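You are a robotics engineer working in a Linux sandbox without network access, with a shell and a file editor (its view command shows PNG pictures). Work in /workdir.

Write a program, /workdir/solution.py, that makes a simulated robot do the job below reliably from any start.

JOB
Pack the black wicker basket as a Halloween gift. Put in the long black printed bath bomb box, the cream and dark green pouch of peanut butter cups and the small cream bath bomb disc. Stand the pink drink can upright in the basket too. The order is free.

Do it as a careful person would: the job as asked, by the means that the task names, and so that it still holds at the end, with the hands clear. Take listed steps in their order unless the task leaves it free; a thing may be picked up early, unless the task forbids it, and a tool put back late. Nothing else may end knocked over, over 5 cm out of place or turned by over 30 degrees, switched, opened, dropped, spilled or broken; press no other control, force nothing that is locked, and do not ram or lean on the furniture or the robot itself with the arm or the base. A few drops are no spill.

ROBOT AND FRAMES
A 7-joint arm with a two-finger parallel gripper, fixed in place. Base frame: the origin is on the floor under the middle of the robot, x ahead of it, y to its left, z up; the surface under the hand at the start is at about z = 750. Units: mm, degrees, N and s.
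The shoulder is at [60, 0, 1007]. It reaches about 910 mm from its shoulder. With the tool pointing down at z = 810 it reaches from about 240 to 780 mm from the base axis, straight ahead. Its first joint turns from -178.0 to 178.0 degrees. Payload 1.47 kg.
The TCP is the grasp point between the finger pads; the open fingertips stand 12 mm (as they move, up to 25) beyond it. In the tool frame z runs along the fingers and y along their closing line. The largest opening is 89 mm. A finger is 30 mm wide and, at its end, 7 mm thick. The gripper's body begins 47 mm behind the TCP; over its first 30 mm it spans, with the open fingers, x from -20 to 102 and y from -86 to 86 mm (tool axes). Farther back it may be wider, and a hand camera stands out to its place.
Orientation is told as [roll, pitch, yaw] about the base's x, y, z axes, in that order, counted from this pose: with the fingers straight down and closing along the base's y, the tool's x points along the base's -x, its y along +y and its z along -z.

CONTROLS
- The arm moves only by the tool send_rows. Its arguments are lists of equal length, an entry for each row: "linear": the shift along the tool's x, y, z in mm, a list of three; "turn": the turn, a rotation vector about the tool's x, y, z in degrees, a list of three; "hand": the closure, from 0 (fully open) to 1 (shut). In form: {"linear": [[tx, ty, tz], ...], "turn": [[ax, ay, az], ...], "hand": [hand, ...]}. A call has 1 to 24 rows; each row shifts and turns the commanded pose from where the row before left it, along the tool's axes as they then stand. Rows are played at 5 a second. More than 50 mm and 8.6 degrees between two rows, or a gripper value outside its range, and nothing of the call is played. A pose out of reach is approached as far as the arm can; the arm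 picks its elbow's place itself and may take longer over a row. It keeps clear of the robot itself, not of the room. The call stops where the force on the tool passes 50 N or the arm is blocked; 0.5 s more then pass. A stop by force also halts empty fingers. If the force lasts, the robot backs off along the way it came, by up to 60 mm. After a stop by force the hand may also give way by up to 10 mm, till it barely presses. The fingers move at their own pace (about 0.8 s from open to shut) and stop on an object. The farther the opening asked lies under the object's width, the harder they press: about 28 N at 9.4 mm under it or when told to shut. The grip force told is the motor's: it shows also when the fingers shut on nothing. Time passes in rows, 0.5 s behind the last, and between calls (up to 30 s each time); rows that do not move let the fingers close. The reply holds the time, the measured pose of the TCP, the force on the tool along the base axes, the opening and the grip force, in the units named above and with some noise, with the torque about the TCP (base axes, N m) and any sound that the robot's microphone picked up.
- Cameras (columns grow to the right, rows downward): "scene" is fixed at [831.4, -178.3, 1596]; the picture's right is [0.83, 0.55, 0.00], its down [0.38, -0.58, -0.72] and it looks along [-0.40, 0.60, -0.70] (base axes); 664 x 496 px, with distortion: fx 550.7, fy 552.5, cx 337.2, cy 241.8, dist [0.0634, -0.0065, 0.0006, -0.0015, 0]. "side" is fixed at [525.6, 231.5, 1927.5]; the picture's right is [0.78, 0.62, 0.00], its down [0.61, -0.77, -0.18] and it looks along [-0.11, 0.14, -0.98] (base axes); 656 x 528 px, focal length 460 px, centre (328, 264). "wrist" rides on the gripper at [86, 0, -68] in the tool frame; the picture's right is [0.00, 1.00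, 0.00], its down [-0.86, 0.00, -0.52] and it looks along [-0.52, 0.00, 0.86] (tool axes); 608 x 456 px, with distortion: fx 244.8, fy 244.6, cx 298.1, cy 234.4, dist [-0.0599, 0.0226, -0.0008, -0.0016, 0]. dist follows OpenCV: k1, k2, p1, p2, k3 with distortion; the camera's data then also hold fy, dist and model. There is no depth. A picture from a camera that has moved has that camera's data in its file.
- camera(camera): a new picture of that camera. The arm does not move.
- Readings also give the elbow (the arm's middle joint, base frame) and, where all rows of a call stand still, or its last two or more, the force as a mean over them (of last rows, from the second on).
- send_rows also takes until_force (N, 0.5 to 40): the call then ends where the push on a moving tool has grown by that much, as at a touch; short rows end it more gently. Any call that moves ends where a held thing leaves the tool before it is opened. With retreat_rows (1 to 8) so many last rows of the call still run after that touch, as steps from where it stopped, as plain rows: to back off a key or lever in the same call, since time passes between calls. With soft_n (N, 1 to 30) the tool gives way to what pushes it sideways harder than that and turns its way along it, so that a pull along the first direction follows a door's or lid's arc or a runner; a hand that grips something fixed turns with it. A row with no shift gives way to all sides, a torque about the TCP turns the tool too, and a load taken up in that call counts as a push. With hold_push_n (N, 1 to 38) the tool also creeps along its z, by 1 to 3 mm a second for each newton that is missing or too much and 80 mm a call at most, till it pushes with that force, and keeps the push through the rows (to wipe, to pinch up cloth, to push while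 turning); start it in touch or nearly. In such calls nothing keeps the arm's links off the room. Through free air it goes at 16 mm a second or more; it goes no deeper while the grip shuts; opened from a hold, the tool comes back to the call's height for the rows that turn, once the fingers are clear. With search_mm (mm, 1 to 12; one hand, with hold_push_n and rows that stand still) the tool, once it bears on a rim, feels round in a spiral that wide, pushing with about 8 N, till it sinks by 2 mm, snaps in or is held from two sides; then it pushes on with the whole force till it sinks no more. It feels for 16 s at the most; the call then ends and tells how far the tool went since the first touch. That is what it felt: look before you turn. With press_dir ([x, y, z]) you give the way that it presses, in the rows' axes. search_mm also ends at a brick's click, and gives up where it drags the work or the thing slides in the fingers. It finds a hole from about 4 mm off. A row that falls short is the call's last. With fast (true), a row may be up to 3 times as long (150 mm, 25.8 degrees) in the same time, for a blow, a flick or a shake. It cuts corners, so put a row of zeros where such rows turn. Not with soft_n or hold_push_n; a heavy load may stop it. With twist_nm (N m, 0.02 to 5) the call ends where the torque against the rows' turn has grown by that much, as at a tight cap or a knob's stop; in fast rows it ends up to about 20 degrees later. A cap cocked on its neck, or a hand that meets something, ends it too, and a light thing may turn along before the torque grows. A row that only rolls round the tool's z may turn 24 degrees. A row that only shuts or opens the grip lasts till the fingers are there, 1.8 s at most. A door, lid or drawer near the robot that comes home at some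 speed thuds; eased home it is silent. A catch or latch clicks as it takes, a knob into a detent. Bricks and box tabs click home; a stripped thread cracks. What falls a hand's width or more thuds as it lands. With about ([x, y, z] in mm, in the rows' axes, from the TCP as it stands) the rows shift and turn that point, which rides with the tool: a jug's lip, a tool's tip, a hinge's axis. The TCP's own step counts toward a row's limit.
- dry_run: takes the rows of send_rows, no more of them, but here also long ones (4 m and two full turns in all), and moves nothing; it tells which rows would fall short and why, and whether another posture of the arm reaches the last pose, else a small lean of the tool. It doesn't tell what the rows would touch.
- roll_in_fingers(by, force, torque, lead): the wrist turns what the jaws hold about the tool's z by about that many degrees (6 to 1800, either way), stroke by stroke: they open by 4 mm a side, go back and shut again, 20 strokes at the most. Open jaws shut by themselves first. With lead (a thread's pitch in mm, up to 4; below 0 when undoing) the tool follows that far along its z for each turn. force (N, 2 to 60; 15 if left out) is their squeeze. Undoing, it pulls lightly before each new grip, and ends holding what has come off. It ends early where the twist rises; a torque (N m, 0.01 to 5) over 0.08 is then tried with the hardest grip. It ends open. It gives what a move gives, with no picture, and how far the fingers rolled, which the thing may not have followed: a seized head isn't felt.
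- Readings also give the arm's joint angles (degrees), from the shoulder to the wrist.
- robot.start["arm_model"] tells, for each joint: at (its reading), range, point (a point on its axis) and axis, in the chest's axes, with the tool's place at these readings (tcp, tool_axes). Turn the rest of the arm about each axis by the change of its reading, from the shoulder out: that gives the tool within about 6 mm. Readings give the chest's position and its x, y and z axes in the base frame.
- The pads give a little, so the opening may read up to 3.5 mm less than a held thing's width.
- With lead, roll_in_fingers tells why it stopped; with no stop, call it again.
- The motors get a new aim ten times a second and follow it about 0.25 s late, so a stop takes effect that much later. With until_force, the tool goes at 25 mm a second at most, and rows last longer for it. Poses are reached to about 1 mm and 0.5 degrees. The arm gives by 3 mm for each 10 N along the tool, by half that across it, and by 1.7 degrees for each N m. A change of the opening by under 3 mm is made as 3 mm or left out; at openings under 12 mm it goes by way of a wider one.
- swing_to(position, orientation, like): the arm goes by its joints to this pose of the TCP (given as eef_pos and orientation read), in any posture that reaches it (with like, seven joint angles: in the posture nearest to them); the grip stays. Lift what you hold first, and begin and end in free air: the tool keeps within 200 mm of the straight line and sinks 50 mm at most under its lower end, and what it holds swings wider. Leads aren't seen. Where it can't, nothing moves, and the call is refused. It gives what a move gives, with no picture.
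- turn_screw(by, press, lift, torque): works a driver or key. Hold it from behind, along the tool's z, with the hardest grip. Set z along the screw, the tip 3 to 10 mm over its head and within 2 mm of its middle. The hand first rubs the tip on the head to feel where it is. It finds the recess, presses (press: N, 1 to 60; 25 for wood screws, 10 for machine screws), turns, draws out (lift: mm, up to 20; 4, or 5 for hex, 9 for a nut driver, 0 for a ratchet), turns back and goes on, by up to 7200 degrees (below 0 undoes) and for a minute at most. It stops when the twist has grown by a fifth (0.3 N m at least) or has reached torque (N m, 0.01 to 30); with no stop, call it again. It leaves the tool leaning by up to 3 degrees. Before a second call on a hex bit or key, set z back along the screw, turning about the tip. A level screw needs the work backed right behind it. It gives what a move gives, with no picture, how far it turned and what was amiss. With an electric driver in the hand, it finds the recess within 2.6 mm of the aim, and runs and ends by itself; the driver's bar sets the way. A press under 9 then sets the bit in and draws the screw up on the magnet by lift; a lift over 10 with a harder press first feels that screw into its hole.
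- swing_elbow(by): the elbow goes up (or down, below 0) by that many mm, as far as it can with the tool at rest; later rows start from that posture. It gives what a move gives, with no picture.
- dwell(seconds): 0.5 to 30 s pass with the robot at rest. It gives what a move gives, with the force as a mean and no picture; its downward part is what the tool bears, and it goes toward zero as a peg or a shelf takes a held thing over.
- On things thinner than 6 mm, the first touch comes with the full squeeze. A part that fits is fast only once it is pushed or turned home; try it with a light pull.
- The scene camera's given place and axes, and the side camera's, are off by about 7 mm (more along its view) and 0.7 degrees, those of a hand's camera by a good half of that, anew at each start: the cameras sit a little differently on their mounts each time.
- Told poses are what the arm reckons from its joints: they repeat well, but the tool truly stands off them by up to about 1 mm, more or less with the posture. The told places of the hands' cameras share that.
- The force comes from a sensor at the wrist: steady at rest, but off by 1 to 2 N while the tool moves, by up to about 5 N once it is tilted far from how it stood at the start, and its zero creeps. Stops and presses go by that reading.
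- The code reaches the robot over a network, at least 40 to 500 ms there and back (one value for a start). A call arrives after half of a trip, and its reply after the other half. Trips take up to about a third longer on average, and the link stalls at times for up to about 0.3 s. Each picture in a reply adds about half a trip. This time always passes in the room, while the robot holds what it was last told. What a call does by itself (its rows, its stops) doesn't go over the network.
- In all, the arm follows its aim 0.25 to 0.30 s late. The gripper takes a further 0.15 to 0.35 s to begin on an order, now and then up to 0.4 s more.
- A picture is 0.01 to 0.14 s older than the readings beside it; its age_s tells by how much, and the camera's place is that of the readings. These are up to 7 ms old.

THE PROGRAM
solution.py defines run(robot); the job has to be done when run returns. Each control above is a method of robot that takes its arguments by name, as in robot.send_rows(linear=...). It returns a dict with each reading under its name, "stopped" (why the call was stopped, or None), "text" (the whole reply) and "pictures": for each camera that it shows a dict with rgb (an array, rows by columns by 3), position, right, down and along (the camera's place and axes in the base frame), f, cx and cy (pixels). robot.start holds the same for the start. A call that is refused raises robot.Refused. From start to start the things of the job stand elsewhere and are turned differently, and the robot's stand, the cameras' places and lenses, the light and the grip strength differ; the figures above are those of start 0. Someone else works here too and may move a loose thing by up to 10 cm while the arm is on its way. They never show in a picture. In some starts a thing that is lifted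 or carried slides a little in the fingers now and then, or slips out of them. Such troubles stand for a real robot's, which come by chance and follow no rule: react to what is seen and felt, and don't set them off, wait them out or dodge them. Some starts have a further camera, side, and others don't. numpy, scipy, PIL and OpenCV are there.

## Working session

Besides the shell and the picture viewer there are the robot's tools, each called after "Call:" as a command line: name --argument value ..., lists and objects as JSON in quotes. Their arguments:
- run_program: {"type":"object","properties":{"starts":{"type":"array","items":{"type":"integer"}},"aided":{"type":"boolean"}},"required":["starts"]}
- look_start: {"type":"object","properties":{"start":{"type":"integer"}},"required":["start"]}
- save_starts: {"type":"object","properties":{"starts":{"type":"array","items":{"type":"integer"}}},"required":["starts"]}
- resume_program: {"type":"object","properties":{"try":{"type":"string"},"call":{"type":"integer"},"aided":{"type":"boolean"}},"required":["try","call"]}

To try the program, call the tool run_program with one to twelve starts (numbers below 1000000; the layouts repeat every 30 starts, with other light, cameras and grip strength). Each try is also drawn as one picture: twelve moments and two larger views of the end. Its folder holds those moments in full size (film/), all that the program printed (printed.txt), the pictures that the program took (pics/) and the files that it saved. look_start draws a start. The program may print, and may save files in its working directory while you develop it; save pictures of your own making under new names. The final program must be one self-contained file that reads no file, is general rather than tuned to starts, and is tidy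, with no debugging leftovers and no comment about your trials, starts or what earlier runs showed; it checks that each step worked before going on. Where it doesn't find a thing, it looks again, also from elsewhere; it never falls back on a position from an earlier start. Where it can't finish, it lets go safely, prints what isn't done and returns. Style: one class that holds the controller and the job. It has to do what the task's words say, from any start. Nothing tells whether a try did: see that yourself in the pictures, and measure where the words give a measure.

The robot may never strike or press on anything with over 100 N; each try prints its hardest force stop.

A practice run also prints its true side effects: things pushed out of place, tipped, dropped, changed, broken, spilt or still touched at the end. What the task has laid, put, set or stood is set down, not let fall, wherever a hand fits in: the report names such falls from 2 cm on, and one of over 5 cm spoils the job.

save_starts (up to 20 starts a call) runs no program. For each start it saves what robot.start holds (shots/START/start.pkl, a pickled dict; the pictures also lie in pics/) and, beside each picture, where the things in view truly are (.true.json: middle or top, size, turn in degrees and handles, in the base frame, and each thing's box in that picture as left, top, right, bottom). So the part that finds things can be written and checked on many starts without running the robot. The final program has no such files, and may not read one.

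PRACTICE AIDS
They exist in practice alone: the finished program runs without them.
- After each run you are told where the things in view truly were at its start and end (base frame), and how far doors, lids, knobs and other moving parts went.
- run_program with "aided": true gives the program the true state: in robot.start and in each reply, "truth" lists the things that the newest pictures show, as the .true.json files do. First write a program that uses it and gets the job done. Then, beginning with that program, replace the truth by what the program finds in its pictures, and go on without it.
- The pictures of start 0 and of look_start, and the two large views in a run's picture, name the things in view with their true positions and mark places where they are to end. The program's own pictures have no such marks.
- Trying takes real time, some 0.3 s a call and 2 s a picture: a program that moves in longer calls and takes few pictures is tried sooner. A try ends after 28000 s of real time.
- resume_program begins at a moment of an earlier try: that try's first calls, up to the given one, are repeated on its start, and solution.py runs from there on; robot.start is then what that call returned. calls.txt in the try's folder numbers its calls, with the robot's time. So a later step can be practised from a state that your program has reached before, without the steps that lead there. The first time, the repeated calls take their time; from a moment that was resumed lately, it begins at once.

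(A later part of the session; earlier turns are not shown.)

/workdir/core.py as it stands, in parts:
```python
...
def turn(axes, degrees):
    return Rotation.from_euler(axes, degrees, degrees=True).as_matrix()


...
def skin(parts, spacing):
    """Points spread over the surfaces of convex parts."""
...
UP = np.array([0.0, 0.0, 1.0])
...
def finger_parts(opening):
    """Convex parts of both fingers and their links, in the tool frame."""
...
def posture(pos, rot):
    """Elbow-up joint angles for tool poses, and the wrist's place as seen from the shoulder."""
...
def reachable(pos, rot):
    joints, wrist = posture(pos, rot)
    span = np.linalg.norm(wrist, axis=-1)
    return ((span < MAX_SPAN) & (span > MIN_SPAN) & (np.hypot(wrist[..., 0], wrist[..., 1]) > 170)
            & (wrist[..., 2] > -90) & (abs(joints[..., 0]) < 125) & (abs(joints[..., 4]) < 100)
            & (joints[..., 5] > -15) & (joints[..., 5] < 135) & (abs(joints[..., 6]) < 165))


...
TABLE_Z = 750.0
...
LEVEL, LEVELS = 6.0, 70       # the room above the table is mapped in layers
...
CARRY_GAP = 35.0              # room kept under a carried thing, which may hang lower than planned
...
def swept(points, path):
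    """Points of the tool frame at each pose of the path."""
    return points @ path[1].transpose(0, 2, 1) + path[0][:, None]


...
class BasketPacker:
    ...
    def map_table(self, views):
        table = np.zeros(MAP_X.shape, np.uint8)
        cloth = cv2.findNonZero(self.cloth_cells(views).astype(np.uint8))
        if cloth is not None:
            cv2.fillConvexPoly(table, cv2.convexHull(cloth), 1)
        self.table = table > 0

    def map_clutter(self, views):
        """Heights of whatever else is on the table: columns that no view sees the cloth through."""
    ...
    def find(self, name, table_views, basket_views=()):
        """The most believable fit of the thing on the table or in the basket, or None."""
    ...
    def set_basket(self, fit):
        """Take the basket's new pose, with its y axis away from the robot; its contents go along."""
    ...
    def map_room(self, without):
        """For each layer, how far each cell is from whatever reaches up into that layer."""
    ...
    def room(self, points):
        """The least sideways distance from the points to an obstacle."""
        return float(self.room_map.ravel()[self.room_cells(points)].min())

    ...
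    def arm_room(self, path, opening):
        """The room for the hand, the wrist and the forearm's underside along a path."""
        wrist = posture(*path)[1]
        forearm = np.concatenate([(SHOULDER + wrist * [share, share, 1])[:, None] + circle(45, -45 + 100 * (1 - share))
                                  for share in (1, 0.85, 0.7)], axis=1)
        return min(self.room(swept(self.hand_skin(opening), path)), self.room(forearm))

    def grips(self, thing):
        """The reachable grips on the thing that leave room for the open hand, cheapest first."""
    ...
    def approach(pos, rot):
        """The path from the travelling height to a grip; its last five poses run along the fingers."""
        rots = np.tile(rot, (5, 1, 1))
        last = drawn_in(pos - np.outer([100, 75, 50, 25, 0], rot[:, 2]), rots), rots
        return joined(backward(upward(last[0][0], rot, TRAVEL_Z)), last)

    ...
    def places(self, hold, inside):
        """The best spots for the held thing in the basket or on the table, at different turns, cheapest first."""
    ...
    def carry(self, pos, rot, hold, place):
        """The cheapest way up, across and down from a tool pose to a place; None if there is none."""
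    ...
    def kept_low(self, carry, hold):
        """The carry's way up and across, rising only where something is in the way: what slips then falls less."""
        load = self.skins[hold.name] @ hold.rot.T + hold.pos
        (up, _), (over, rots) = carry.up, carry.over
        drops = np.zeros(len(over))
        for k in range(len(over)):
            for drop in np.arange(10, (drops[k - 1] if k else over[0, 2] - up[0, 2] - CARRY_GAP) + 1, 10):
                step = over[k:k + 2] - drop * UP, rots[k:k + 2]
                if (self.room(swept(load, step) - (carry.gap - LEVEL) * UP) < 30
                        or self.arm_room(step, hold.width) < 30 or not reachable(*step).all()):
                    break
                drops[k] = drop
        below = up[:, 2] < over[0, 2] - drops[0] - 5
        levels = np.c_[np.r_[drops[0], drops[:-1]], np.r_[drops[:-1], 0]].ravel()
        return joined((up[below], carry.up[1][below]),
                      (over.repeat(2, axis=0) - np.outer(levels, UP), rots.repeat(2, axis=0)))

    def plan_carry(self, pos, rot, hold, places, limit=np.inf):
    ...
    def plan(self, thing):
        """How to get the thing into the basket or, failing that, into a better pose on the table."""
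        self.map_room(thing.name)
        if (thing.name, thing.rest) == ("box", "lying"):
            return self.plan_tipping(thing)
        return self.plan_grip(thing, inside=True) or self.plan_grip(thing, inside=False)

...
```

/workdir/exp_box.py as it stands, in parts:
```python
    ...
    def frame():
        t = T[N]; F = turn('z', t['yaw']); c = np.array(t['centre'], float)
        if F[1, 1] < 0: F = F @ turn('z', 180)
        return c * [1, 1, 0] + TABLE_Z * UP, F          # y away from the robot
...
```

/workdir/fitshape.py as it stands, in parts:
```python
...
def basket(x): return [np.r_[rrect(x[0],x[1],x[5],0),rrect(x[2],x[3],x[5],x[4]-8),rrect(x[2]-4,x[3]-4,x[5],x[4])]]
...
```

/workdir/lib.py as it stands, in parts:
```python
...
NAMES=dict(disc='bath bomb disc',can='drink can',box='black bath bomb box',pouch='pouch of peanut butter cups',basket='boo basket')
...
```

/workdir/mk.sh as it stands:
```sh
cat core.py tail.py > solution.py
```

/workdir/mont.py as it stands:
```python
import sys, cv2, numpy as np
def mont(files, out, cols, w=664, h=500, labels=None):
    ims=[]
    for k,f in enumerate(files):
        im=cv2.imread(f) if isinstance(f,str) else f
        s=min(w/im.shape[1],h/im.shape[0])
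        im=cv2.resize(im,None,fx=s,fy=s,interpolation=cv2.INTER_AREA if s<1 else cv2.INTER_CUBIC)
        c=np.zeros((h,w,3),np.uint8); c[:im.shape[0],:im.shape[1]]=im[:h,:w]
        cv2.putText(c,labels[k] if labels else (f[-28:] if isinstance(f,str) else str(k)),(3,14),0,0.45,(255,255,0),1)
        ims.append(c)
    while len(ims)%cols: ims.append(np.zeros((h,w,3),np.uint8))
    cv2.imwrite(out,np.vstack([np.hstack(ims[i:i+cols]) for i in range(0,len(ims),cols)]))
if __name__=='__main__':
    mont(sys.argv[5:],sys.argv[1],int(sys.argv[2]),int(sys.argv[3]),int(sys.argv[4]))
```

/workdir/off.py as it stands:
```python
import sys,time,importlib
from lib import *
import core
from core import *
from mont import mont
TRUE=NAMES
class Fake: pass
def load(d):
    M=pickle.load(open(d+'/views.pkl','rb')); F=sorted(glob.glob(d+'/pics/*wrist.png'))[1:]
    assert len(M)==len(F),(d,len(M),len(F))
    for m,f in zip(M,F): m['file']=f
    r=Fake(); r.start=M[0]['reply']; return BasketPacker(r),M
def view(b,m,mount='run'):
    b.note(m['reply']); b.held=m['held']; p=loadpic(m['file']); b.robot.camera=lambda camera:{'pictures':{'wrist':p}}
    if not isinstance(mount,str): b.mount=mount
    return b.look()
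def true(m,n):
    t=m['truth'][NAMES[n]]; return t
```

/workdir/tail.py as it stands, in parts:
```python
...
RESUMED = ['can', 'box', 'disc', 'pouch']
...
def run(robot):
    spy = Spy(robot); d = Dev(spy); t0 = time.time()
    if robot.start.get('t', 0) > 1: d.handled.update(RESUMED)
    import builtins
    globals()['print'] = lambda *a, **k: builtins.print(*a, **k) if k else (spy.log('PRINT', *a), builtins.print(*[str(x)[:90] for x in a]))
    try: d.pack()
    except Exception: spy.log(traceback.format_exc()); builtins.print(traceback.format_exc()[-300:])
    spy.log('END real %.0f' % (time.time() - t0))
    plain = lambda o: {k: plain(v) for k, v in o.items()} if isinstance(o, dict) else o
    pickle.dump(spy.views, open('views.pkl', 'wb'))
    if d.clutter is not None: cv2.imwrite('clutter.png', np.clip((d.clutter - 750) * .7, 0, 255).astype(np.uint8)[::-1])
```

```bash
cd /workdir && grep -nE "PLAN|open_to|lower|load|STOP|PRINT|LOW" runs/029_start9/log.txt | sed -n 18,60p | cut -c1-260
```

```text
59:[139 896s] LOW 44:14
60:[142 902s] load 3.1 840.2
61:[142 902s] lower tcp [ 720.1 -241.2  840.2] open 64.8 gf 27 j [-16.  61.  -6.  45.   0.  76. 101.] | at [721.0, -239.0, 837.0] tilt 90 slide [-2.4  0.3  1. ]
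62:[144 909s] STOP send_rows  row 23: FORCE [719.5, -241.8, 786.0] [-1.1, 1.0, -1.8] open 64.8
63:[145 910s] open_to 80 tcp [ 719.7 -241.8  786.2] open 80.5 gf 0 j [-17.  63.  -3.  50.  -3.  68. 102.] | at [721.0, -240.0, 783.0] tilt 90 slide [-2.3 -0.2  1. ]
64:[146 912s] PRINT Setback: the drink can had to be set down for another grip.
71:[174 967s] PLAN uv [-259.4  267.3] can lying TABLE s tilt 40 lean 0 w 66 room 55.0 cost 44 51 j [ -33.   63.   -0.   56.   43.   70. -112.] 2s
76:[184 990s] open_to 0 tcp [ 709.5 -260.7  784.2] open 65.1 gf 27 j [ -34.   65.    2.   53.   40.   71. -112.] | at [721.0, -240.0, 783.0] tilt 90 slide [1.8 0.1 0.4]
77:[184 990s] LOW 40:18
78:[188 1002s] load 4.3 885.2
79:[188 1002s] lower tcp [ 721.6 -256.1  885.2] open 65.1 gf 26 j [ 20.  52. -44.  83. -23.  40. -90.] | at [721.0, -255.0, 866.0] tilt 40 slide [-0.1 -0.5 -4.2]
80:[190 1009s] STOP send_rows  row 23: FORCE [720.6, -256.9, 832.3] [-1.2, 0.9, -3.3] open 65.1
81:[191 1010s] open_to 80 tcp [ 720.6 -256.9  832.5] open 79.4 gf 0 j [ 19.  57. -43.  83. -23.  37. -86.] | at [727.0, -301.0, 783.0] tilt 90 slide [-6.1 -0.9 50.2]
82:[192 1012s] PRINT Setback: the drink can had to be set down for another grip.
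89:[220 1068s] PLAN uv [-215.6  281.3] can lying TABLE l tilt 10 lean 0 w 66 room 93.0 cost 211 240 j [-22.  65.  -0.  48. -10.  62.  63.] 2s
94:[230 1094s] open_to 0 tcp [ 728.  -303.   785.6] open 65.1 gf 26 j [-21.  65.  -3.  49.  -6.  61.  59.] | at [727.0, -300.0, 783.0] tilt 90 slide [-3.2  0.4  0. ]
95:[230 1094s] LOW 34:35
96:[233 1101s] load 3.5 839.9
97:[233 1101s] lower tcp [ 699.4 -281.4  839.9] open 65.1 gf 27 j [-17.  59.  -8.  49.  -3.  74. 100.] | at [701.0, -279.0, 837.0] tilt 90 slide [-3.  -0.2  0.4]
98:[235 1107s] STOP send_rows  row 23: FORCE [699.7, -281.2, 785.5] [-1.0, 0.9, -2.3] open 65.1
99:[236 1109s] open_to 80 tcp [ 699.8 -281.3  785.7] open 80.5 gf 0 j [-17.  62.  -8.  51.  -3.  68. 100.] | at [701.0, -279.0, 783.0] tilt 90 slide [-2.7  0.1  0.2]
100:[237 1111s] PRINT Setback: the drink can had to be set down for another grip.
107:[265 1166s] PLAN uv [-201.7  296.5] can lying TABLE s tilt 35 lean 0 w 66 room 65.0 cost 42 56 j [ -36.   63.   -0.   56.   37.   70. -110.] 2s
112:[275 1190s] open_to 0 tcp [ 691.1 -299.8  785.5] open 65.1 gf 27 j [ -37.   66.    4.   49.   32.   73. -110.] | at [702.0, -279.0, 783.0] tilt 90 slide [ 1.  -0.1  1.1]
113:[275 1190s] LOW 39:16
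114:[279 1203s] load 4.1 885.5
115:[279 1203s] lower tcp [ 700.2 -300.   885.5] open 65.1 gf 26 j [ 20.  52. -48.  89. -29.  33. -85.] | at [700.0, -298.0, 867.0] tilt 42 slide [-0.6  0.1 -5.2]
116:[281 1210s] STOP send_rows  row 24: FORCE [699.5, -299.7, 827.8] [-1.2, 0.9, -3.5] open 65.1
117:[282 1211s] open_to 80 tcp [ 699.5 -299.8  827.9] open 79.4 gf 0 j [ 19.  58. -47.  88. -30.  30. -80.] | at [706.0, -339.0, 783.0] tilt 90 slide [-2.8 -0.3 44. ]
118:[283 1213s] PRINT Setback: the drink can had to be set down for another grip.
125:[311 1270s] PLAN uv [-171.4  295.5] can lying TABLE l tilt 10 lean 0 w 66 room 98.0 cost 211 241 j [-25.  63.  -0.  52.  -9.  60.  59.] 2s
130:[321 1295s] open_to 0 tcp [ 706.5 -341.3  785.3] open 64.8 gf 27 j [-26.  63.  -0.  52.  -9.  59.  57.] | at [706.0, -339.0, 783.0] tilt 90 slide [-2.4 -0.  -0.1]
131:[321 1295s] LOW 35:38
132:[324 1303s] load 3.7 840.5
133:[324 1303s] lower tcp [ 674.4 -320.1  840.5] open 64.8 gf 27 j [-20.  62. -11.  43.   1.  79. 114.] | at [676.0, -319.0, 838.0] tilt 90 slide [-2.  -0.2  0.2]
134:[326 1309s] STOP send_rows  row 23: FORCE [678.7, -321.2, 785.5] [-1.3, 1.3, -2.1] open 64.8
135:[327 1311s] open_to 80 tcp [ 678.7 -321.3  785.5] open 80.5 gf 0 j [-20.  67. -11.  43.   1.  75. 115.] | at [680.0, -320.0, 783.0] tilt 90 slide [-1.9  0.2  0.2]
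136:[328 1313s] PRINT Setback: the drink can had to be set down for another grip.
143:[357 1370s] PLAN uv [-174.1  297.4] can lying TABLE s tilt 35 lean 0 w 66 room 59.0 cost 41 48 j [ -38.   52.   -0.   76.   44.   53. -104.] 2s
148:[367 1393s] open_to 0 tcp [ 662.7 -335.4  784.9] open 65.1 gf 26 j [ -41.   53.    4.   74.   40.   54. -104.] | at [680.0, -320.0, 783.0] tilt 90 slide [ 1.  -0.3  0.6]
149:[367 1393s] LOW 40:24
150:[371 1406s] load 4.5 885.1
151:[371 1406s] lower tcp [ 681.6 -320.   885.1] open 65.1 gf 26 j [ 10.  56. -37.  71. -29.  59. -78.] | at [682.0, -319.0, 867.0] tilt 39 slide [-1.5  0.1 -4.7]
```

```bash
cd /workdir && ls runs/029_start9 runs/029_start9/film | head -40; sed -n 432,445p runs/029_start9/calls.txt | cut -c1-400
```

```text
runs/029_start9:
calls.txt
clutter.png
film
film.png
log.txt
pics
printed.txt
solution.py
views.pkl

runs/029_start9/film:
00_0s.png
01_111s.png
02_361s.png
03_684s.png
04_881s.png
05_1090s.png
06_1326s.png
07_1437s.png
08_1589s.png
09_1718s.png
10_1884s.png
11_2019s.png
432 986.2 s send_rows
433 986.6 s camera
434 987.3 s camera
435 990.0 s send_rows
436 992.1 s send_rows
437 997.9 s send_rows
438 1000.9 s send_rows
439 1002.4 s dwell
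440 1003.5 s send_rows
441 1009.0 s send_rows
442 1010.5 s send_rows
443 1012.3 s send_rows
444 1017.2 s send_rows
445 1018.8 s send_rows
```

Call:
resume_program --try "029_start9" --call 99999

```text
refused: call: 1 to 902 in that try
```

```bash
cd /workdir && cat exp_base.py; cat exp_box.py | head -40
```

```text
class Exp:
    def __init__(s,robot):
        s.r=robot; s.th={}; s.hand=0.; s.note(robot.start); s.f=open('log.txt','w')
    def log(s,*a): print(*a,file=s.f,flush=True)
    def note(s,r):
        for t in r.get('truth',[]): s.th[t['name']]=t
        if 'eef_pos' in r:
            s.p=np.array(r['eef_pos']); s.R=turn('xyz',r['orientation'])@HAND_DOWN; s.last=r
        return r
    def go(s,p,R,hand=None,step=45,**kw):
        if hand is not None: s.hand=hand
        rv=Rotation.from_matrix(s.R.T@R).as_rotvec(degrees=True)
        n=int(max(1,np.ceil(np.linalg.norm(p-s.p)/step),np.ceil(np.linalg.norm(rv)/8)))
        lin=[(Rotation.from_rotvec(rv*k/n,degrees=True).as_matrix().T@s.R.T@(p-s.p)/n).tolist() for k in range(n)]
        for k in range(0,n,24):
            L=lin[k:k+24]; r=s.note(s.r.send_rows(linear=L,turn=[(rv/n).tolist()]*len(L),hand=[s.hand]*len(L),**kw))
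            if r['stopped']: s.log('STOP',r['text']); break
        return r
    def grip(s,h):
        s.hand=h; return s.note(s.r.send_rows(linear=[[0,0,0]],turn=[[0,0,0]],hand=[h]))
    def swing(s,p,R):
        return s.note(s.r.swing_to(position=list(p),orientation=Rotation.from_matrix(R@HAND_DOWN).as_euler('xyz',degrees=True).tolist(),like=posture(p,R)[0].tolist()))
    def show(s,tag,name,pic=False):
        if pic: s.note(s.r.camera(camera='scene')); s.note(s.r.camera(camera='wrist'))
        t=s.th[name]; l=s.last
        s.log(tag,'t',l['t'],'tcp',s.p,'open',l['opening'],'gf',l['grasp_force'],'F',l['force'],'j',np.round(l['joint angles']),'|',t['centre'],'yaw',t.get('yaw'),'tilt',t.get('tilt'),t.get('foot_top_z'),{k:v for k,v in t.items() if k not in('name','centre','yaw','tilt','foot_top_z','size','box')},'inhand',np.round(s.R.T@(np.array(t['centre'])-s.p)))

def run(robot):
    spy = Spy(robot); d = Dev(spy); T = spy.th; N = spy.busy = TRUE['box']
    d.clutter = np.zeros(MAP_X.shape, np.float32); d.mount = np.zeros(6); opn = lambda o: BasketPacker.open_to(d, o)
    def go(pos, rot, **k): return d.follow(([pos], [rot]), **k)
    def st(*a): spy.log('RES', *a, 'box', T[N]['centre'], T[N].get('yaw'), T[N].get('tilt'), 'f', d.reply['force'])
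    def frame():
        t = T[N]; F = turn('z', t['yaw']); c = np.array(t['centre'], float)
        if F[1, 1] < 0: F = F @ turn('z', 180)
        return c * [1, 1, 0] + TABLE_Z * UP, F          # y away from the robot
    def hand(F, lean):   # lean>0: the hand leans to the near side
        opts = [F @ turn('x', lean) @ turn('z', y) @ HAND_DOWN for y in (0, 180)]
        return min(opts, key=lambda r: abs(posture(frame()[0] + 40 * UP, r)[0][6]))
    def rel(*steps, **k): d.note(spy.send_rows(linear=[(d.rot.T @ x).tolist() for x in steps], turn=[[0, 0, 0]] * len(steps), hand=[d.closure] * len(steps), **k))
    WAYS = dict(
        slowarc=[(0, -3.5), (6, -3), (13, -3), (20, -3.5), (26, -5.5), (31, -9), (34, -13), (36, -18), (37, -23), (37, -27)],
        fastarc=[(0, -3.5), (12, -3), (24, -5), (37, -27)],
        slowjam=[(0, -4), (8, -4), (16, -5), (21, -8), (24, -15), (24, -21), (24, -27)],
        fastjam=[(0, -4), (10, -4), (20, -5), (26, -27)])
    def setup(S, L, flip):
        c, F = frame(); F = F @ turn('z', flip); r = F @ turn('x', -L) @ turn('z', 270) @ HAND_DOWN
        return c, F, r, c + F @ [0, 54 - S, 36 + S * np.sin(np.radians(L))] - r @ np.array([-15, 0, 23.9])
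    try:
        opn(40)
        for name in WAYS:
          for S in (6, 10, 14, 18):
            c, F, r, p = setup(S, 10, 180)
            if T[N]['centre'][2] > 790:
                p = c + F @ [0, 50, 115]; go(d.pos * [1, 1, 0] + 865 * UP, r); go(p, r); go(p + F @ [0, -70, 0], r, step=8); c, F, r, p = setup(S, 10, 180)
            if abs(c[1] - 140) > 35:    # drag it back
                q = c + 58 * UP; go(d.pos * [1, 1, 0] + 830 * UP, r); go(q + 10 * UP, r); go(q - 5 * UP, r, step=2, until_force=5); e = np.array([700, 140, 0]) - c * [1, 1, 0]; rel(-3 * UP, *[e / 6] * 6, 20 * UP); c, F, r, p = setup(S, 10, 180)
            go(d.pos * [1, 1, 0] + 830 * UP, r); go(p + 6 * UP, r); go(p - 6 * UP, r, step=1, until_force=5); c0 = T[N]['centre']
            way = np.array([(0, 0)] + WAYS[name]); rel(*np.diff(np.outer(way[:, 0], F[:, 1]) + np.outer(way[:, 1], UP), axis=0))
            go(d.pos + F @ [0, 25, 5], r, step=5); st(name, S, 'from', c0)
    except Exception: spy.log(traceback.format_exc())
```

```bash
cd /workdir && cat > t_raise.py <<'E'
from off import *
np.set_printoptions(precision=2,suppress=True,linewidth=200)
b,M=load('runs/029_start9')
MM=[m for m in M if 146<m['n']<=174]; V=[view(b,m,m['mount']) for m in MM]; b.map_table(V); b.set_basket(b.find('basket',V))
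m=[m for m in M if m['n']>174][0]
b.things={k:v for k,v in m['things'].items()}; b.last_seen['can']=b.things['can'].pos
b.map_clutter(V)
can=b.things['can']; print(can.pos,can.yaw, m['truth'][NAMES['can']])
g=b.plan(can); print('grip',g.pos,g.rot[:,2],g.rot[:,1],g.tilt); P=g.carry.place; print('place',P.pos,P.rot[:,2],P.rot[:,1],(P.rot@g.hold.rot)[:,2], posture(P.pos,P.rot)[0])
path=b.kept_low(g.carry,g.hold)
for p,r in list(zip(*path))[::6]: print(p,(r@g.hold.rot)[:,2],posture(p,r)[0].round())
print(len(path[0]))
E
python3 t_raise.py
```

```text
[ 720.63 -239.83  783.  ] 240 {'name': 'drink can', 'centre': [721.0, -240.0, 783.0], 'size': [66.0, 66.0, 115.0], 'yaw': -30.0, 'tilt': 90, 'foot_top_z': [745.0, 820.0]}
grip [ 709.63 -258.88  785.  ] [ 0.32  0.56 -0.77] [ 0.87 -0.5   0.  ] 40
place [ 719.63 -241.56  829.5 ] [ 0.38  0.66 -0.64] [-0.87  0.5  -0.  ] [-0. -0.  1.] [-34.52  62.19  -0.    54.7   51.73  76.29  66.58]
[ 709.63 -258.88  785.  ] [-0.5  -0.87  0.  ] [ -33.   63.   -0.   56.   43.   70. -112.]
[ 710.29 -257.78  824.5 ] [-0.66 -0.74  0.1 ] [ -31.   51.   -0.   71.   40.   58. -100.]
[ 711.28 -256.11  824.5 ] [-0.83 -0.5   0.25] [-27.  45.  -0.  80.  30.  45. -77.]
[ 712.26 -254.45  824.5 ] [-0.89 -0.22  0.39] [-24.  45.  -0.  80.  15.  43. -47.]
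[ 713.23 -252.78  824.5 ] [-0.85  0.06  0.53] [-22.  49.  -0.  70.   3.  53. -20.]
[ 714.21 -251.11  824.5 ] [-0.71  0.28  0.65] [-21.  59.  -0.  50.   0.  71.   0.]
[ 679.42 -235.82  824.5 ] [-0.51  0.41  0.76] [-22.  58.  -0.  51.   3.  80.  16.]
[ 654.68 -224.54  824.5 ] [-0.29  0.44  0.85] [-24.  58.  -0.  50.   9.  87.  30.]
[ 647.84 -220.13  884.5 ] [-0.11  0.38  0.92] [-28.  59.  -0.  42.  19.  99.  45.]
[ 663.11 -223.98  884.5 ] [0.   0.25 0.97] [-32.  60.  -0.  42.  30.  97.  58.]
[ 700.65 -235.93  884.5 ] [0.03 0.1  0.99] [-34.  63.  -0.  42.  42.  90.  68.]
66
```

```bash
cd /workdir && cat >> t_raise.py <<'E'
print('replan')
b.map_room('can'); hold=g.hold; 
for dp in (0,1):
  pos=g.pos+[0,-1.8*dp,-.8*dp]; rot=turn('z',dp*0.5)@g.rot
  pl=b.places(hold,False); print([(round(p.cost),p.rot[:,2]) for p in pl])
  c=b.plan_carry(pos,rot,hold,pl); P=c.place;  print('place',P.pos,P.rot[:,2],(P.rot@g.hold.rot)[:,2], posture(P.pos,P.rot)[0])
  path=b.kept_low(c,g.hold)
  for p,r in list(zip(*path))[::8]: print(p,(r@g.hold.rot)[:,2],posture(p,r)[0].round())
E
python3 t_raise.py | sed -n '/replan/,$p'; python3 mont.py v/a.png 3 600 450 runs/029_start9/film/05*.png runs/029_start9/film/06*.png runs/029_start9/film/07*.png; ls runs/029_start9/pics | sed -n 1,400p | grep -E "^(43|44)"
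```

```text
replan
[(7, array([ 0.38,  0.66, -0.64])), (8, array([ 0.59,  0.49, -0.64])), (13, array([ 0.13, -0.75, -0.64])), (17, array([-0.13, -0.75, -0.64]))]
place [ 719.63 -241.56  829.5 ] [ 0.38  0.66 -0.64] [-0. -0.  1.] [-34.52  62.19  -0.    54.7   51.73  76.29  66.58]
[ 709.63 -258.88  785.  ] [-0.5  -0.87  0.  ] [ -33.   63.   -0.   56.   43.   70. -112.]
[ 710.62 -257.22  824.5 ] [-0.73 -0.67  0.15] [-29.  48.  -0.  75.  38.  53. -94.]
[ 711.93 -255.    824.5 ] [-0.88 -0.31  0.35] [-25.  45.  -0.  81.  20.  42. -57.]
[ 713.23 -252.78  824.5 ] [-0.85  0.06  0.53] [-22.  49.  -0.  70.   3.  53. -20.]
[ 702.15 -245.81  824.5 ] [-0.65  0.33  0.69] [-21.  59.  -0.  50.   0.  75.   6.]
[ 661.25 -227.65  824.5 ] [-0.36  0.44  0.82] [-23.  58.  -0.  51.   7.  85.  26.]
[ 647.84 -220.13  884.5 ] [-0.11  0.38  0.92] [-28.  59.  -0.  42.  19.  99.  45.]
[ 673.27 -227.12  884.5 ] [0.02 0.2  0.98] [-33.  61.  -0.  42.  34.  95.  61.]
[ 719.63 -241.56  884.5 ] [-0. -0.  1.] [-35.  58.  -0.  54.  51.  80.  70.]
[(7, array([ 0.38,  0.66, -0.64])), (8, array([ 0.59,  0.49, -0.64])), (13, array([ 0.13, -0.75, -0.64])), (17, array([-0.13, -0.75, -0.64]))]
place [ 720.29 -257.86  829.5 ] [ 0.13 -0.75 -0.64] [0. 0. 1.] [-10.19  48.29  -0.    80.5  -63.59  52.48 -69.54]
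[ 709.63 -260.68  784.2 ] [-0.49 -0.87  0.  ] [ -34.   64.   -0.   54.   43.   71. -112.]
[ 710.66 -260.42  824.5 ] [-0.43 -0.89  0.15] [ -31.   61.   -0.   50.   32.   74. -106.]
[ 709.19 -258.92  824.5 ] [-0.33 -0.88  0.35] [ -28.   61.   -0.   49.   20.   74. -103.]
[ 709.91 -258.31  824.5 ] [-0.23 -0.82  0.53] [ -24.   59.   -0.   50.    8.   72. -101.]
[ 714.79 -259.34  824.5 ] [-0.13 -0.71  0.69] [-21.  58.  -0.  52.  -4.  69. -99.]
[ 716.16 -258.97  824.5 ] [-0.05 -0.57  0.82] [-17.  55.  -0.  59. -17.  64. -95.]
[ 717.54 -258.61  824.5 ] [-0.   -0.39  0.92] [-14.  52.  -0.  67. -31.  58. -89.]
[ 718.91 -258.23  824.5 ] [ 0.02 -0.2   0.98] [-12.  50.  -0.  74. -47.  54. -80.]
[ 720.29 -257.86  824.5 ] [-0.  0.  1.] [-10.  49.  -0.  80. -64.  52. -69.]
434_wrist.json
434_wrist.png
436_wrist.json
436_wrist.png
438_wrist.json
438_wrist.png
439_scene.json
439_scene.png
```

```bash
cd /workdir && python3 - <<'E'
s=open('core.py').read()
s=s.replace("""                if (self.room(swept(load, step) - (carry.gap - LEVEL) * UP) < 30
                        or self.arm_room(step, hold.width) < 30 or not reachable(*step).all()):
""","""                sagged = swept(load, step) - (CARRY_GAP - LEVEL) * UP
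                if (sagged[..., 2].min() < TABLE_Z or self.room(sagged - (carry.gap - CARRY_GAP) * UP) < 30
                        or self.arm_room(step, hold.width) < 30 or not reachable(*step).all()):
""")
open('core.py','w').write(s)
E
python3 t_raise.py | tail -9; sh mk.sh
```

```text
[ 709.63 -260.68  784.2 ] [-0.49 -0.87  0.  ] [ -34.   64.   -0.   54.   43.   71. -112.]
[ 710.66 -260.42  824.5 ] [-0.43 -0.89  0.15] [ -31.   61.   -0.   50.   32.   74. -106.]
[ 709.19 -258.92  844.5 ] [-0.33 -0.88  0.35] [ -28.   60.   -0.   47.   20.   76. -103.]
[ 709.91 -258.31  854.5 ] [-0.23 -0.82  0.53] [ -24.   58.   -0.   47.    8.   76. -101.]
[ 714.79 -259.34  864.5 ] [-0.13 -0.71  0.69] [-20.  57.  -0.  48.  -4.  75. -99.]
[ 716.16 -258.97  864.5 ] [-0.05 -0.57  0.82] [-17.  53.  -0.  56. -16.  68. -96.]
[ 717.54 -258.61  864.5 ] [-0.   -0.39  0.92] [-14.  49.  -0.  65. -30.  62. -91.]
[ 718.91 -258.23  864.5 ] [ 0.02 -0.2   0.98] [-12.  47.  -0.  74. -45.  57. -83.]
[ 720.29 -257.86  864.5 ] [-0.  0.  1.] [-10.  45.  -0.  81. -62.  54. -73.]
```

Call:
resume_program --try "029_start9" --call 397 --aided true

```text
start 9: the program ran to its end; ended at 913 s after 0 calls; force stops 0; side effects: soda tipped; bath bomb on the floor; soda was dropped, not set down; drink can was let fall 34 cm into its place; picture: runs/030_start9/film.png
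truly, at the start (base frame, mm): black bath bomb box middle [657.0, -483.0, 804.0], turned 49.0 degrees; boo basket middle [350.0, -237.0, 846.0], turned 45.0 degrees; pouch of peanut butter cups middle [184.0, -627.0, 847.0], turned 175.0 degrees; drink can middle [711.0, -135.0, 807.0], turned 10.0 degrees; basket top [350.0, -237.0, 756.0], turned 45.0 degrees; bath bomb disc middle [466.0, 22.0, 773.0], turned 152.0 degrees
truly, at the end (base frame, mm): black bath bomb box middle [336.0, -217.0, 810.0], turned 36.0 degrees; boo basket middle [350.0, -237.0, 846.0], turned 45.0 degrees; pouch of peanut butter cups middle [340.0, -322.0, 851.0]; drink can middle [611.0, -193.0, 783.0], turned -21.0 degrees; pouch of crispy chocolates middle [788.0, 11.0, 845.0], turned 33.0 degrees; bath bomb box flap middle [438.0, -143.0, 809.0], turned to 0.0 degrees (shut 0.0, open 150.0); halloween tumbler middle [976.0, -36.0, 836.0], turned 55.0 degrees; tumbler lid middle [976.0, -36.0, 920.0], turned 55.0 degrees; navy box lid middle [1063.0, -170.0, 777.0], turned 57.0 degrees; candy corn plush toy middle [1108.0, -243.0, 871.0], turned 45.0 degrees; candy jar middle [919.0, 141.0, 807.0], turned 45.0 degrees; candy jar lid middle [919.0, 141.0, 862.0], turned 45.0 degrees
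truly, parts that move: bath bomb box flap turns from 0 (shut) to 150 (open) degrees: 0 at the start, 0 to 0 on the way, 0 at the end; ink pad lid turns from 0 (shut) to 180 (open) degrees: 180 at the start, 180 to 180 on the way, 180 at the end
                           ~~~~~~~~~~~~~~~~^^^^^^^
  File "solution.py", line 608, in cloth_cells
    return cv2.morphologyEx((cells > 0.5).astype(np.uint8), cv2.MORPH_OPEN, round_kernel(4)) > 0
                            ^^^^^^^^^^^^^^^^^^^^
AttributeError: 'bool' object has no attribute 'astype'
```

```bash
cd /workdir && python3 - <<'E'
s=open('tail.py').read()
s=s.replace("    if robot.start.get('t', 0) > 1: d.handled.update(RESUMED)\n","    if robot.start.get('t', 0) > 1: d.handled.update(RESUMED); spy.start = spy.camera(camera='scene')\n")
open('tail.py','w').write(s)
E
sh mk.sh
```

```text
(no output)
```

Call:
resume_program --try "029_start9" --call 397 --aided true

```text
start 9: the program ran to its end; ended at 1075 s after 83 calls; force stops 0; side effects: soda tipped; bath bomb on the floor; soda was dropped, not set down; drink can was let fall 34 cm into its place; picture: runs/031_start9/film.png
truly, at the start (base frame, mm): black bath bomb box middle [657.0, -483.0, 804.0], turned 49.0 degrees; boo basket middle [350.0, -237.0, 846.0], turned 45.0 degrees; pouch of peanut butter cups middle [184.0, -627.0, 847.0], turned 175.0 degrees; drink can middle [711.0, -135.0, 807.0], turned 10.0 degrees; basket top [350.0, -237.0, 756.0], turned 45.0 degrees; bath bomb disc middle [466.0, 22.0, 773.0], turned 152.0 degrees
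truly, at the end (base frame, mm): black bath bomb box middle [336.0, -217.0, 810.0], turned 36.0 degrees; boo basket middle [350.0, -237.0, 846.0], turned 45.0 degrees; pouch of peanut butter cups middle [340.0, -322.0, 851.0]; drink can middle [611.0, -193.0, 783.0], turned -21.0 degrees; bath bomb disc middle [-156.0, 887.0, 23.0], turned 152.0 degrees; bath bomb box flap middle [438.0, -143.0, 809.0], turned to 0.0 degrees (shut 0.0, open 150.0)
truly, parts that move: bath bomb box flap turns from 0 (shut) to 150 (open) degrees: 0 at the start, 0 to 0 on the way, 0 at the end; pumpkin lamp button slides from 0 (shut) to 2 (open) mm: -0 at the start, -0 to -0 on the way, -0 at the end; ink pad lid turns from 0 (shut) to 180 (open) degrees: 180 at the start, 180 to 180 on the way, 180 at the end
Setback: there is no way to grip and carry the drink can.
Setback: there is no way to grip and carry the drink can.
Setback: there is no way to grip and carry the drink can.
Not packed: drink can
```

```bash
cd /workdir && cut -c1-200 runs/031_start9/log.txt | head -14; sed -n 385,398p runs/031_start9/calls.txt
```

```text
[24 953s] find basket s [ 349. -234.] y45 q0.76-0.14 bare0.03 px179957 ERR [0.9 2.8] yaw 0 tilt 0 z 846.0 belief 0.62 next 0.02 standing [ 339.2 -170.6]
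[28 966s] refit 2 basket s [ 349. -234.] y225 q0.71-0.17 bare0.07 px101278 ERR [-1.  -2.8] yaw 0 tilt 0 z 846.0 shift 0 turn 0
[28 966s] find pouch s in [ 338. -331.] y203 q0.91-0.45 bare0.02 px11438 green0.05 ERR [5.4 7.3] yaw None tilt None z 851.0 belief 0.46 next 0.27 standing [873.6 286.1]
[28 966s] shade 1 68 66.0
[28 966s] shade -1 68 125.0
[28 966s] refit 10 can l [ 612. -191.] y248 q0.72-0.14 bare0.13 px11966 pink0.25 ERR [-2.  0.] yaw 89 tilt 90 z 783.0 shift 1 turn 0
[28 966s] find can l [ 612. -190.] y68 q0.72-0.14 bare0.13 px11940 pink0.25 ERR [ 3. -0.] yaw 89 tilt 90 z 783.0 belief 0.26 next 0.14 standing [ 604. -188.]
[28 966s] find disc s in [ 293. -402.] y15 q0.89-0.19 bare0.00 px260 ERR [  100.5 -1361. ] yaw 43 tilt 0 z 23.0 belief 0.70 next 0.21 lying [ 288. -397.]
[28 966s] find box s in [ 340. -214.] y38 q0.74-0.17 bare0.00 px7548 ERR [5.2 0.4] yaw 2 tilt 0 z 810.0 belief 0.57 next 0.03 standing [1021.5  -97.6]
[28 966s] PRINT Setback: there is no way to grip and carry the drink can.
[51 1008s] find basket s [ 348. -235.] y45 q0.76-0.16 bare0.04 px178504 ERR [0.5 3. ] yaw 0 tilt 0 z 846.0 belief 0.72 next 0.18 standing [ 339.8 -171.6]
[55 1020s] refit 2 basket s [ 348. -235.] y225 q0.70-0.16 bare0.07 px100882 ERR [-0.5 -3. ] yaw 0 tilt 0 z 846.0 shift 0 turn 0
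[55 1020s] refit 2 pouch s in [ 340. -328.] y201 q0.89-0.37 bare0.02 px10580 green0.05 ERR [1.6 5.4] yaw None tilt None z 851.0 shift 5 turn -3
[55 1020s] refit 2 disc s in [ 294. -402.] y15 q0.86-0.19 bare0.00 px276 ERR [  101.  -1361.1] yaw 43 tilt 0 z 23.0 shift 1 turn 0
385 888.4 s send_rows
386 888.8 s camera
387 892.1 s send_rows
388 892.6 s camera
389 893.4 s camera
390 895.9 s send_rows
391 898.0 s send_rows
392 900.6 s send_rows
393 902.1 s dwell
394 903.3 s send_rows
395 908.9 s send_rows
396 910.5 s send_rows
397 912.6 s send_rows
398 913.1 s camera
```

View /workdir/runs/031_start9/film.png

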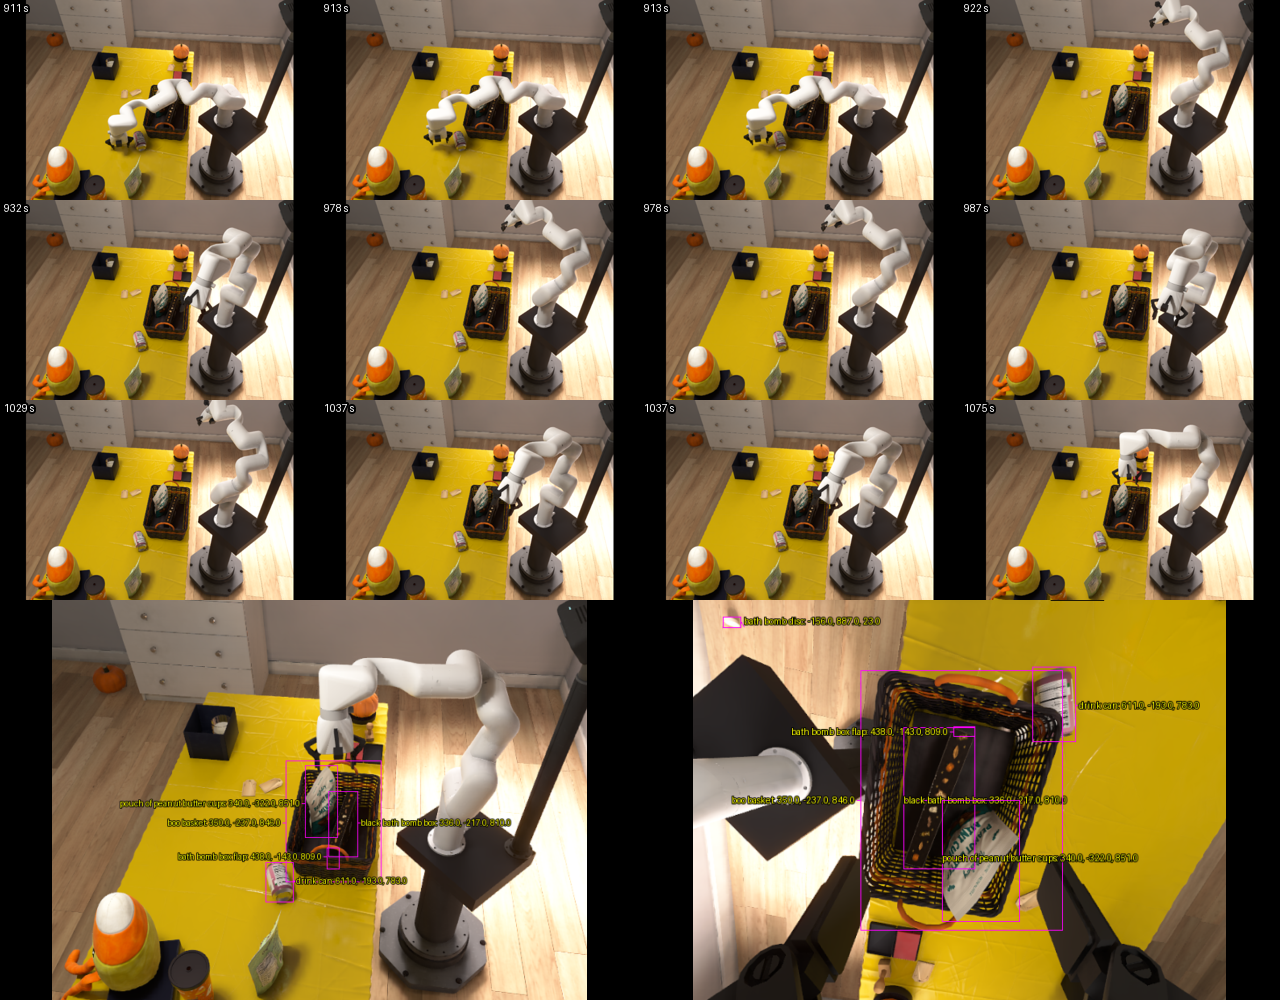

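```bash
cd /workdir && cat > t_raise2.py <<'E'
from off import *
np.set_printoptions(precision=2,suppress=True,linewidth=200)
b,M=load('runs/031_start9')
MM=[m for m in M if m['n']<=24]; mount=M[-1]['mount']; V=[view(b,m,mount) for m in MM]; b.map_table(V); b.set_basket(b.find('basket',V))
m=M[-1]
b.things={k:v for k,v in m['things'].items()}; b.last_seen['can']=np.array([612,-191,783.]); b.things['can']=can=b.find('can',V)
b.map_clutter(V); print(can.pos,can.yaw,b.basket.frame.T@(can.pos-b.basket.pos))
b.map_room('can')
for g in b.grips(can):
    print(g.hold.rest,g.tilt,round(g.cost),g.rot[:,2],b.arm_room(b.approach(g.pos,g.rot),g.opening), b.room(swept(skin(finger_parts(89),9),b.approach(g.pos,g.rot))))
g=b.plan(can); print(g and g.total)
cv2.imwrite('v/a.png',cv2.resize((b.room_map[8]*2.5).astype(np.uint8)[150:300,180:330][::-1],None,fx=4,fy=4))
E
python3 t_raise2.py
```

```text
Traceback (most recent call last):
  File "/workdir/t_raise2.py", line 3, in <module>
    b,M=load('runs/031_start9')
        ~~~~^^^^^^^^^^^^^^^^^^^
  File "/workdir/off.py", line 10, in load
    assert len(M)==len(F),(d,len(M),len(F))
           ^^^^^^^^^^^^^^
AssertionError: ('runs/031_start9', 36, 35)
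```

```bash
cd /workdir && sed -i "s#F=sorted(glob.glob(d+'/pics/\*wrist.png'))\[1:\]#F=sorted(glob.glob(d+'/pics/*wrist.png'))[-len(M):]#" off.py && python3 t_raise2.py
```

```text
[ 611.77 -191.14  783.  ] 248.02434782608697 [-216.58  155.48  -39.  ]
standing 35 43 [ 0.21  0.53 -0.82] 0.0 0.0
standing 40 46 [ 0.24  0.6  -0.77] 0.0 0.0
standing 45 49 [ 0.26  0.66 -0.71] 0.0 0.0
standing 50 52 [ 0.29  0.71 -0.64] 0.0 0.0
standing 55 54 [ 0.31  0.76 -0.57] 0.0 0.0
standing 60 57 [ 0.32  0.8  -0.5 ] 0.0 0.0
lying 0 209 [ 0.  0. -1.] 0.0 0.0
lying 0 209 [ 0.  0. -1.] 0.0 0.0
lying -5 211 [-0.03 -0.08 -1.  ] 0.0 0.0
lying -5 211 [ 0.03  0.08 -1.  ] 0.0 0.0
lying 5 212 [ 0.03  0.08 -1.  ] 0.0 0.0
lying 5 212 [-0.03 -0.08 -1.  ] 0.0 0.0
lying 10 215 [ 0.06  0.16 -0.98] 0.0 0.0
lying 10 215 [-0.06 -0.16 -0.98] 0.0 0.0
lying 15 218 [ 0.1   0.24 -0.97] 0.0 0.0
lying 15 219 [-0.1  -0.24 -0.97] 0.0 0.0
lying 20 222 [ 0.13  0.32 -0.94] 0.0 0.0
lying -10 222 [-0.06 -0.16 -0.98] 0.0 0.0
lying 20 222 [-0.13 -0.32 -0.94] 0.0 0.0
lying -10 223 [ 0.06  0.16 -0.98] 0.0 0.0
lying 25 228 [ 0.16  0.39 -0.91] 0.0 0.0
lying 25 228 [-0.16 -0.39 -0.91] 0.0 0.0
lying 30 234 [ 0.19  0.46 -0.87] 0.0 0.0
lying 30 235 [-0.19 -0.46 -0.87] 0.0 0.0
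lying 35 241 [ 0.21  0.53 -0.82] 0.0 0.0
lying 35 241 [-0.21 -0.53 -0.82] 0.0 0.0
None
```

Call:
resume_program --try "009_start9" --call 251 --aided true

```text
start 9: the program ran to its end; ended at 1221 s after 284 calls; force stops 0; side effects: bath bomb on the floor; picture: runs/032_start9/film.png
truly, at the start (base frame, mm): black bath bomb box middle [657.0, -483.0, 804.0], turned 49.0 degrees; boo basket middle [350.0, -237.0, 846.0], turned 45.0 degrees; pouch of peanut butter cups middle [184.0, -627.0, 847.0], turned 175.0 degrees; drink can middle [711.0, -135.0, 807.0], turned 10.0 degrees; basket top [350.0, -237.0, 756.0], turned 45.0 degrees; bath bomb disc middle [466.0, 22.0, 773.0], turned 152.0 degrees
truly, at the end (base frame, mm): black bath bomb box middle [336.0, -217.0, 810.0], turned 36.0 degrees; boo basket middle [350.0, -237.0, 846.0], turned 45.0 degrees; pouch of peanut butter cups middle [340.0, -322.0, 851.0]; drink can middle [441.0, -221.0, 813.0], turned -159.0 degrees; bath bomb disc middle [-156.0, 887.0, 23.0], turned 152.0 degrees; bath bomb box flap middle [439.0, -143.0, 809.0], turned to 0.0 degrees (shut 0.0, open 150.0)
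truly, parts that move: bath bomb box flap turns from 0 (shut) to 150 (open) degrees: 0 at the start, 0 to 0 on the way, 0 at the end; pumpkin lamp button slides from 0 (shut) to 2 (open) mm: -0 at the start, -0 to -0 on the way, -0 at the end; ink pad lid turns from 0 (shut) to 180 (open) degrees: 180 at the start, 180 to 180 on the way, 180 at the end
Setback: the bath bomb box had to be tipped up first.
Setback: the drink can had to be set down for another grip.
Setback: the drink can had to be set down for another grip.
Setback: stopped in row 5: the held thing left the tool; the commanded pose is now the mea
Setback: the drink can is not where it was.
The basket is packed.
```

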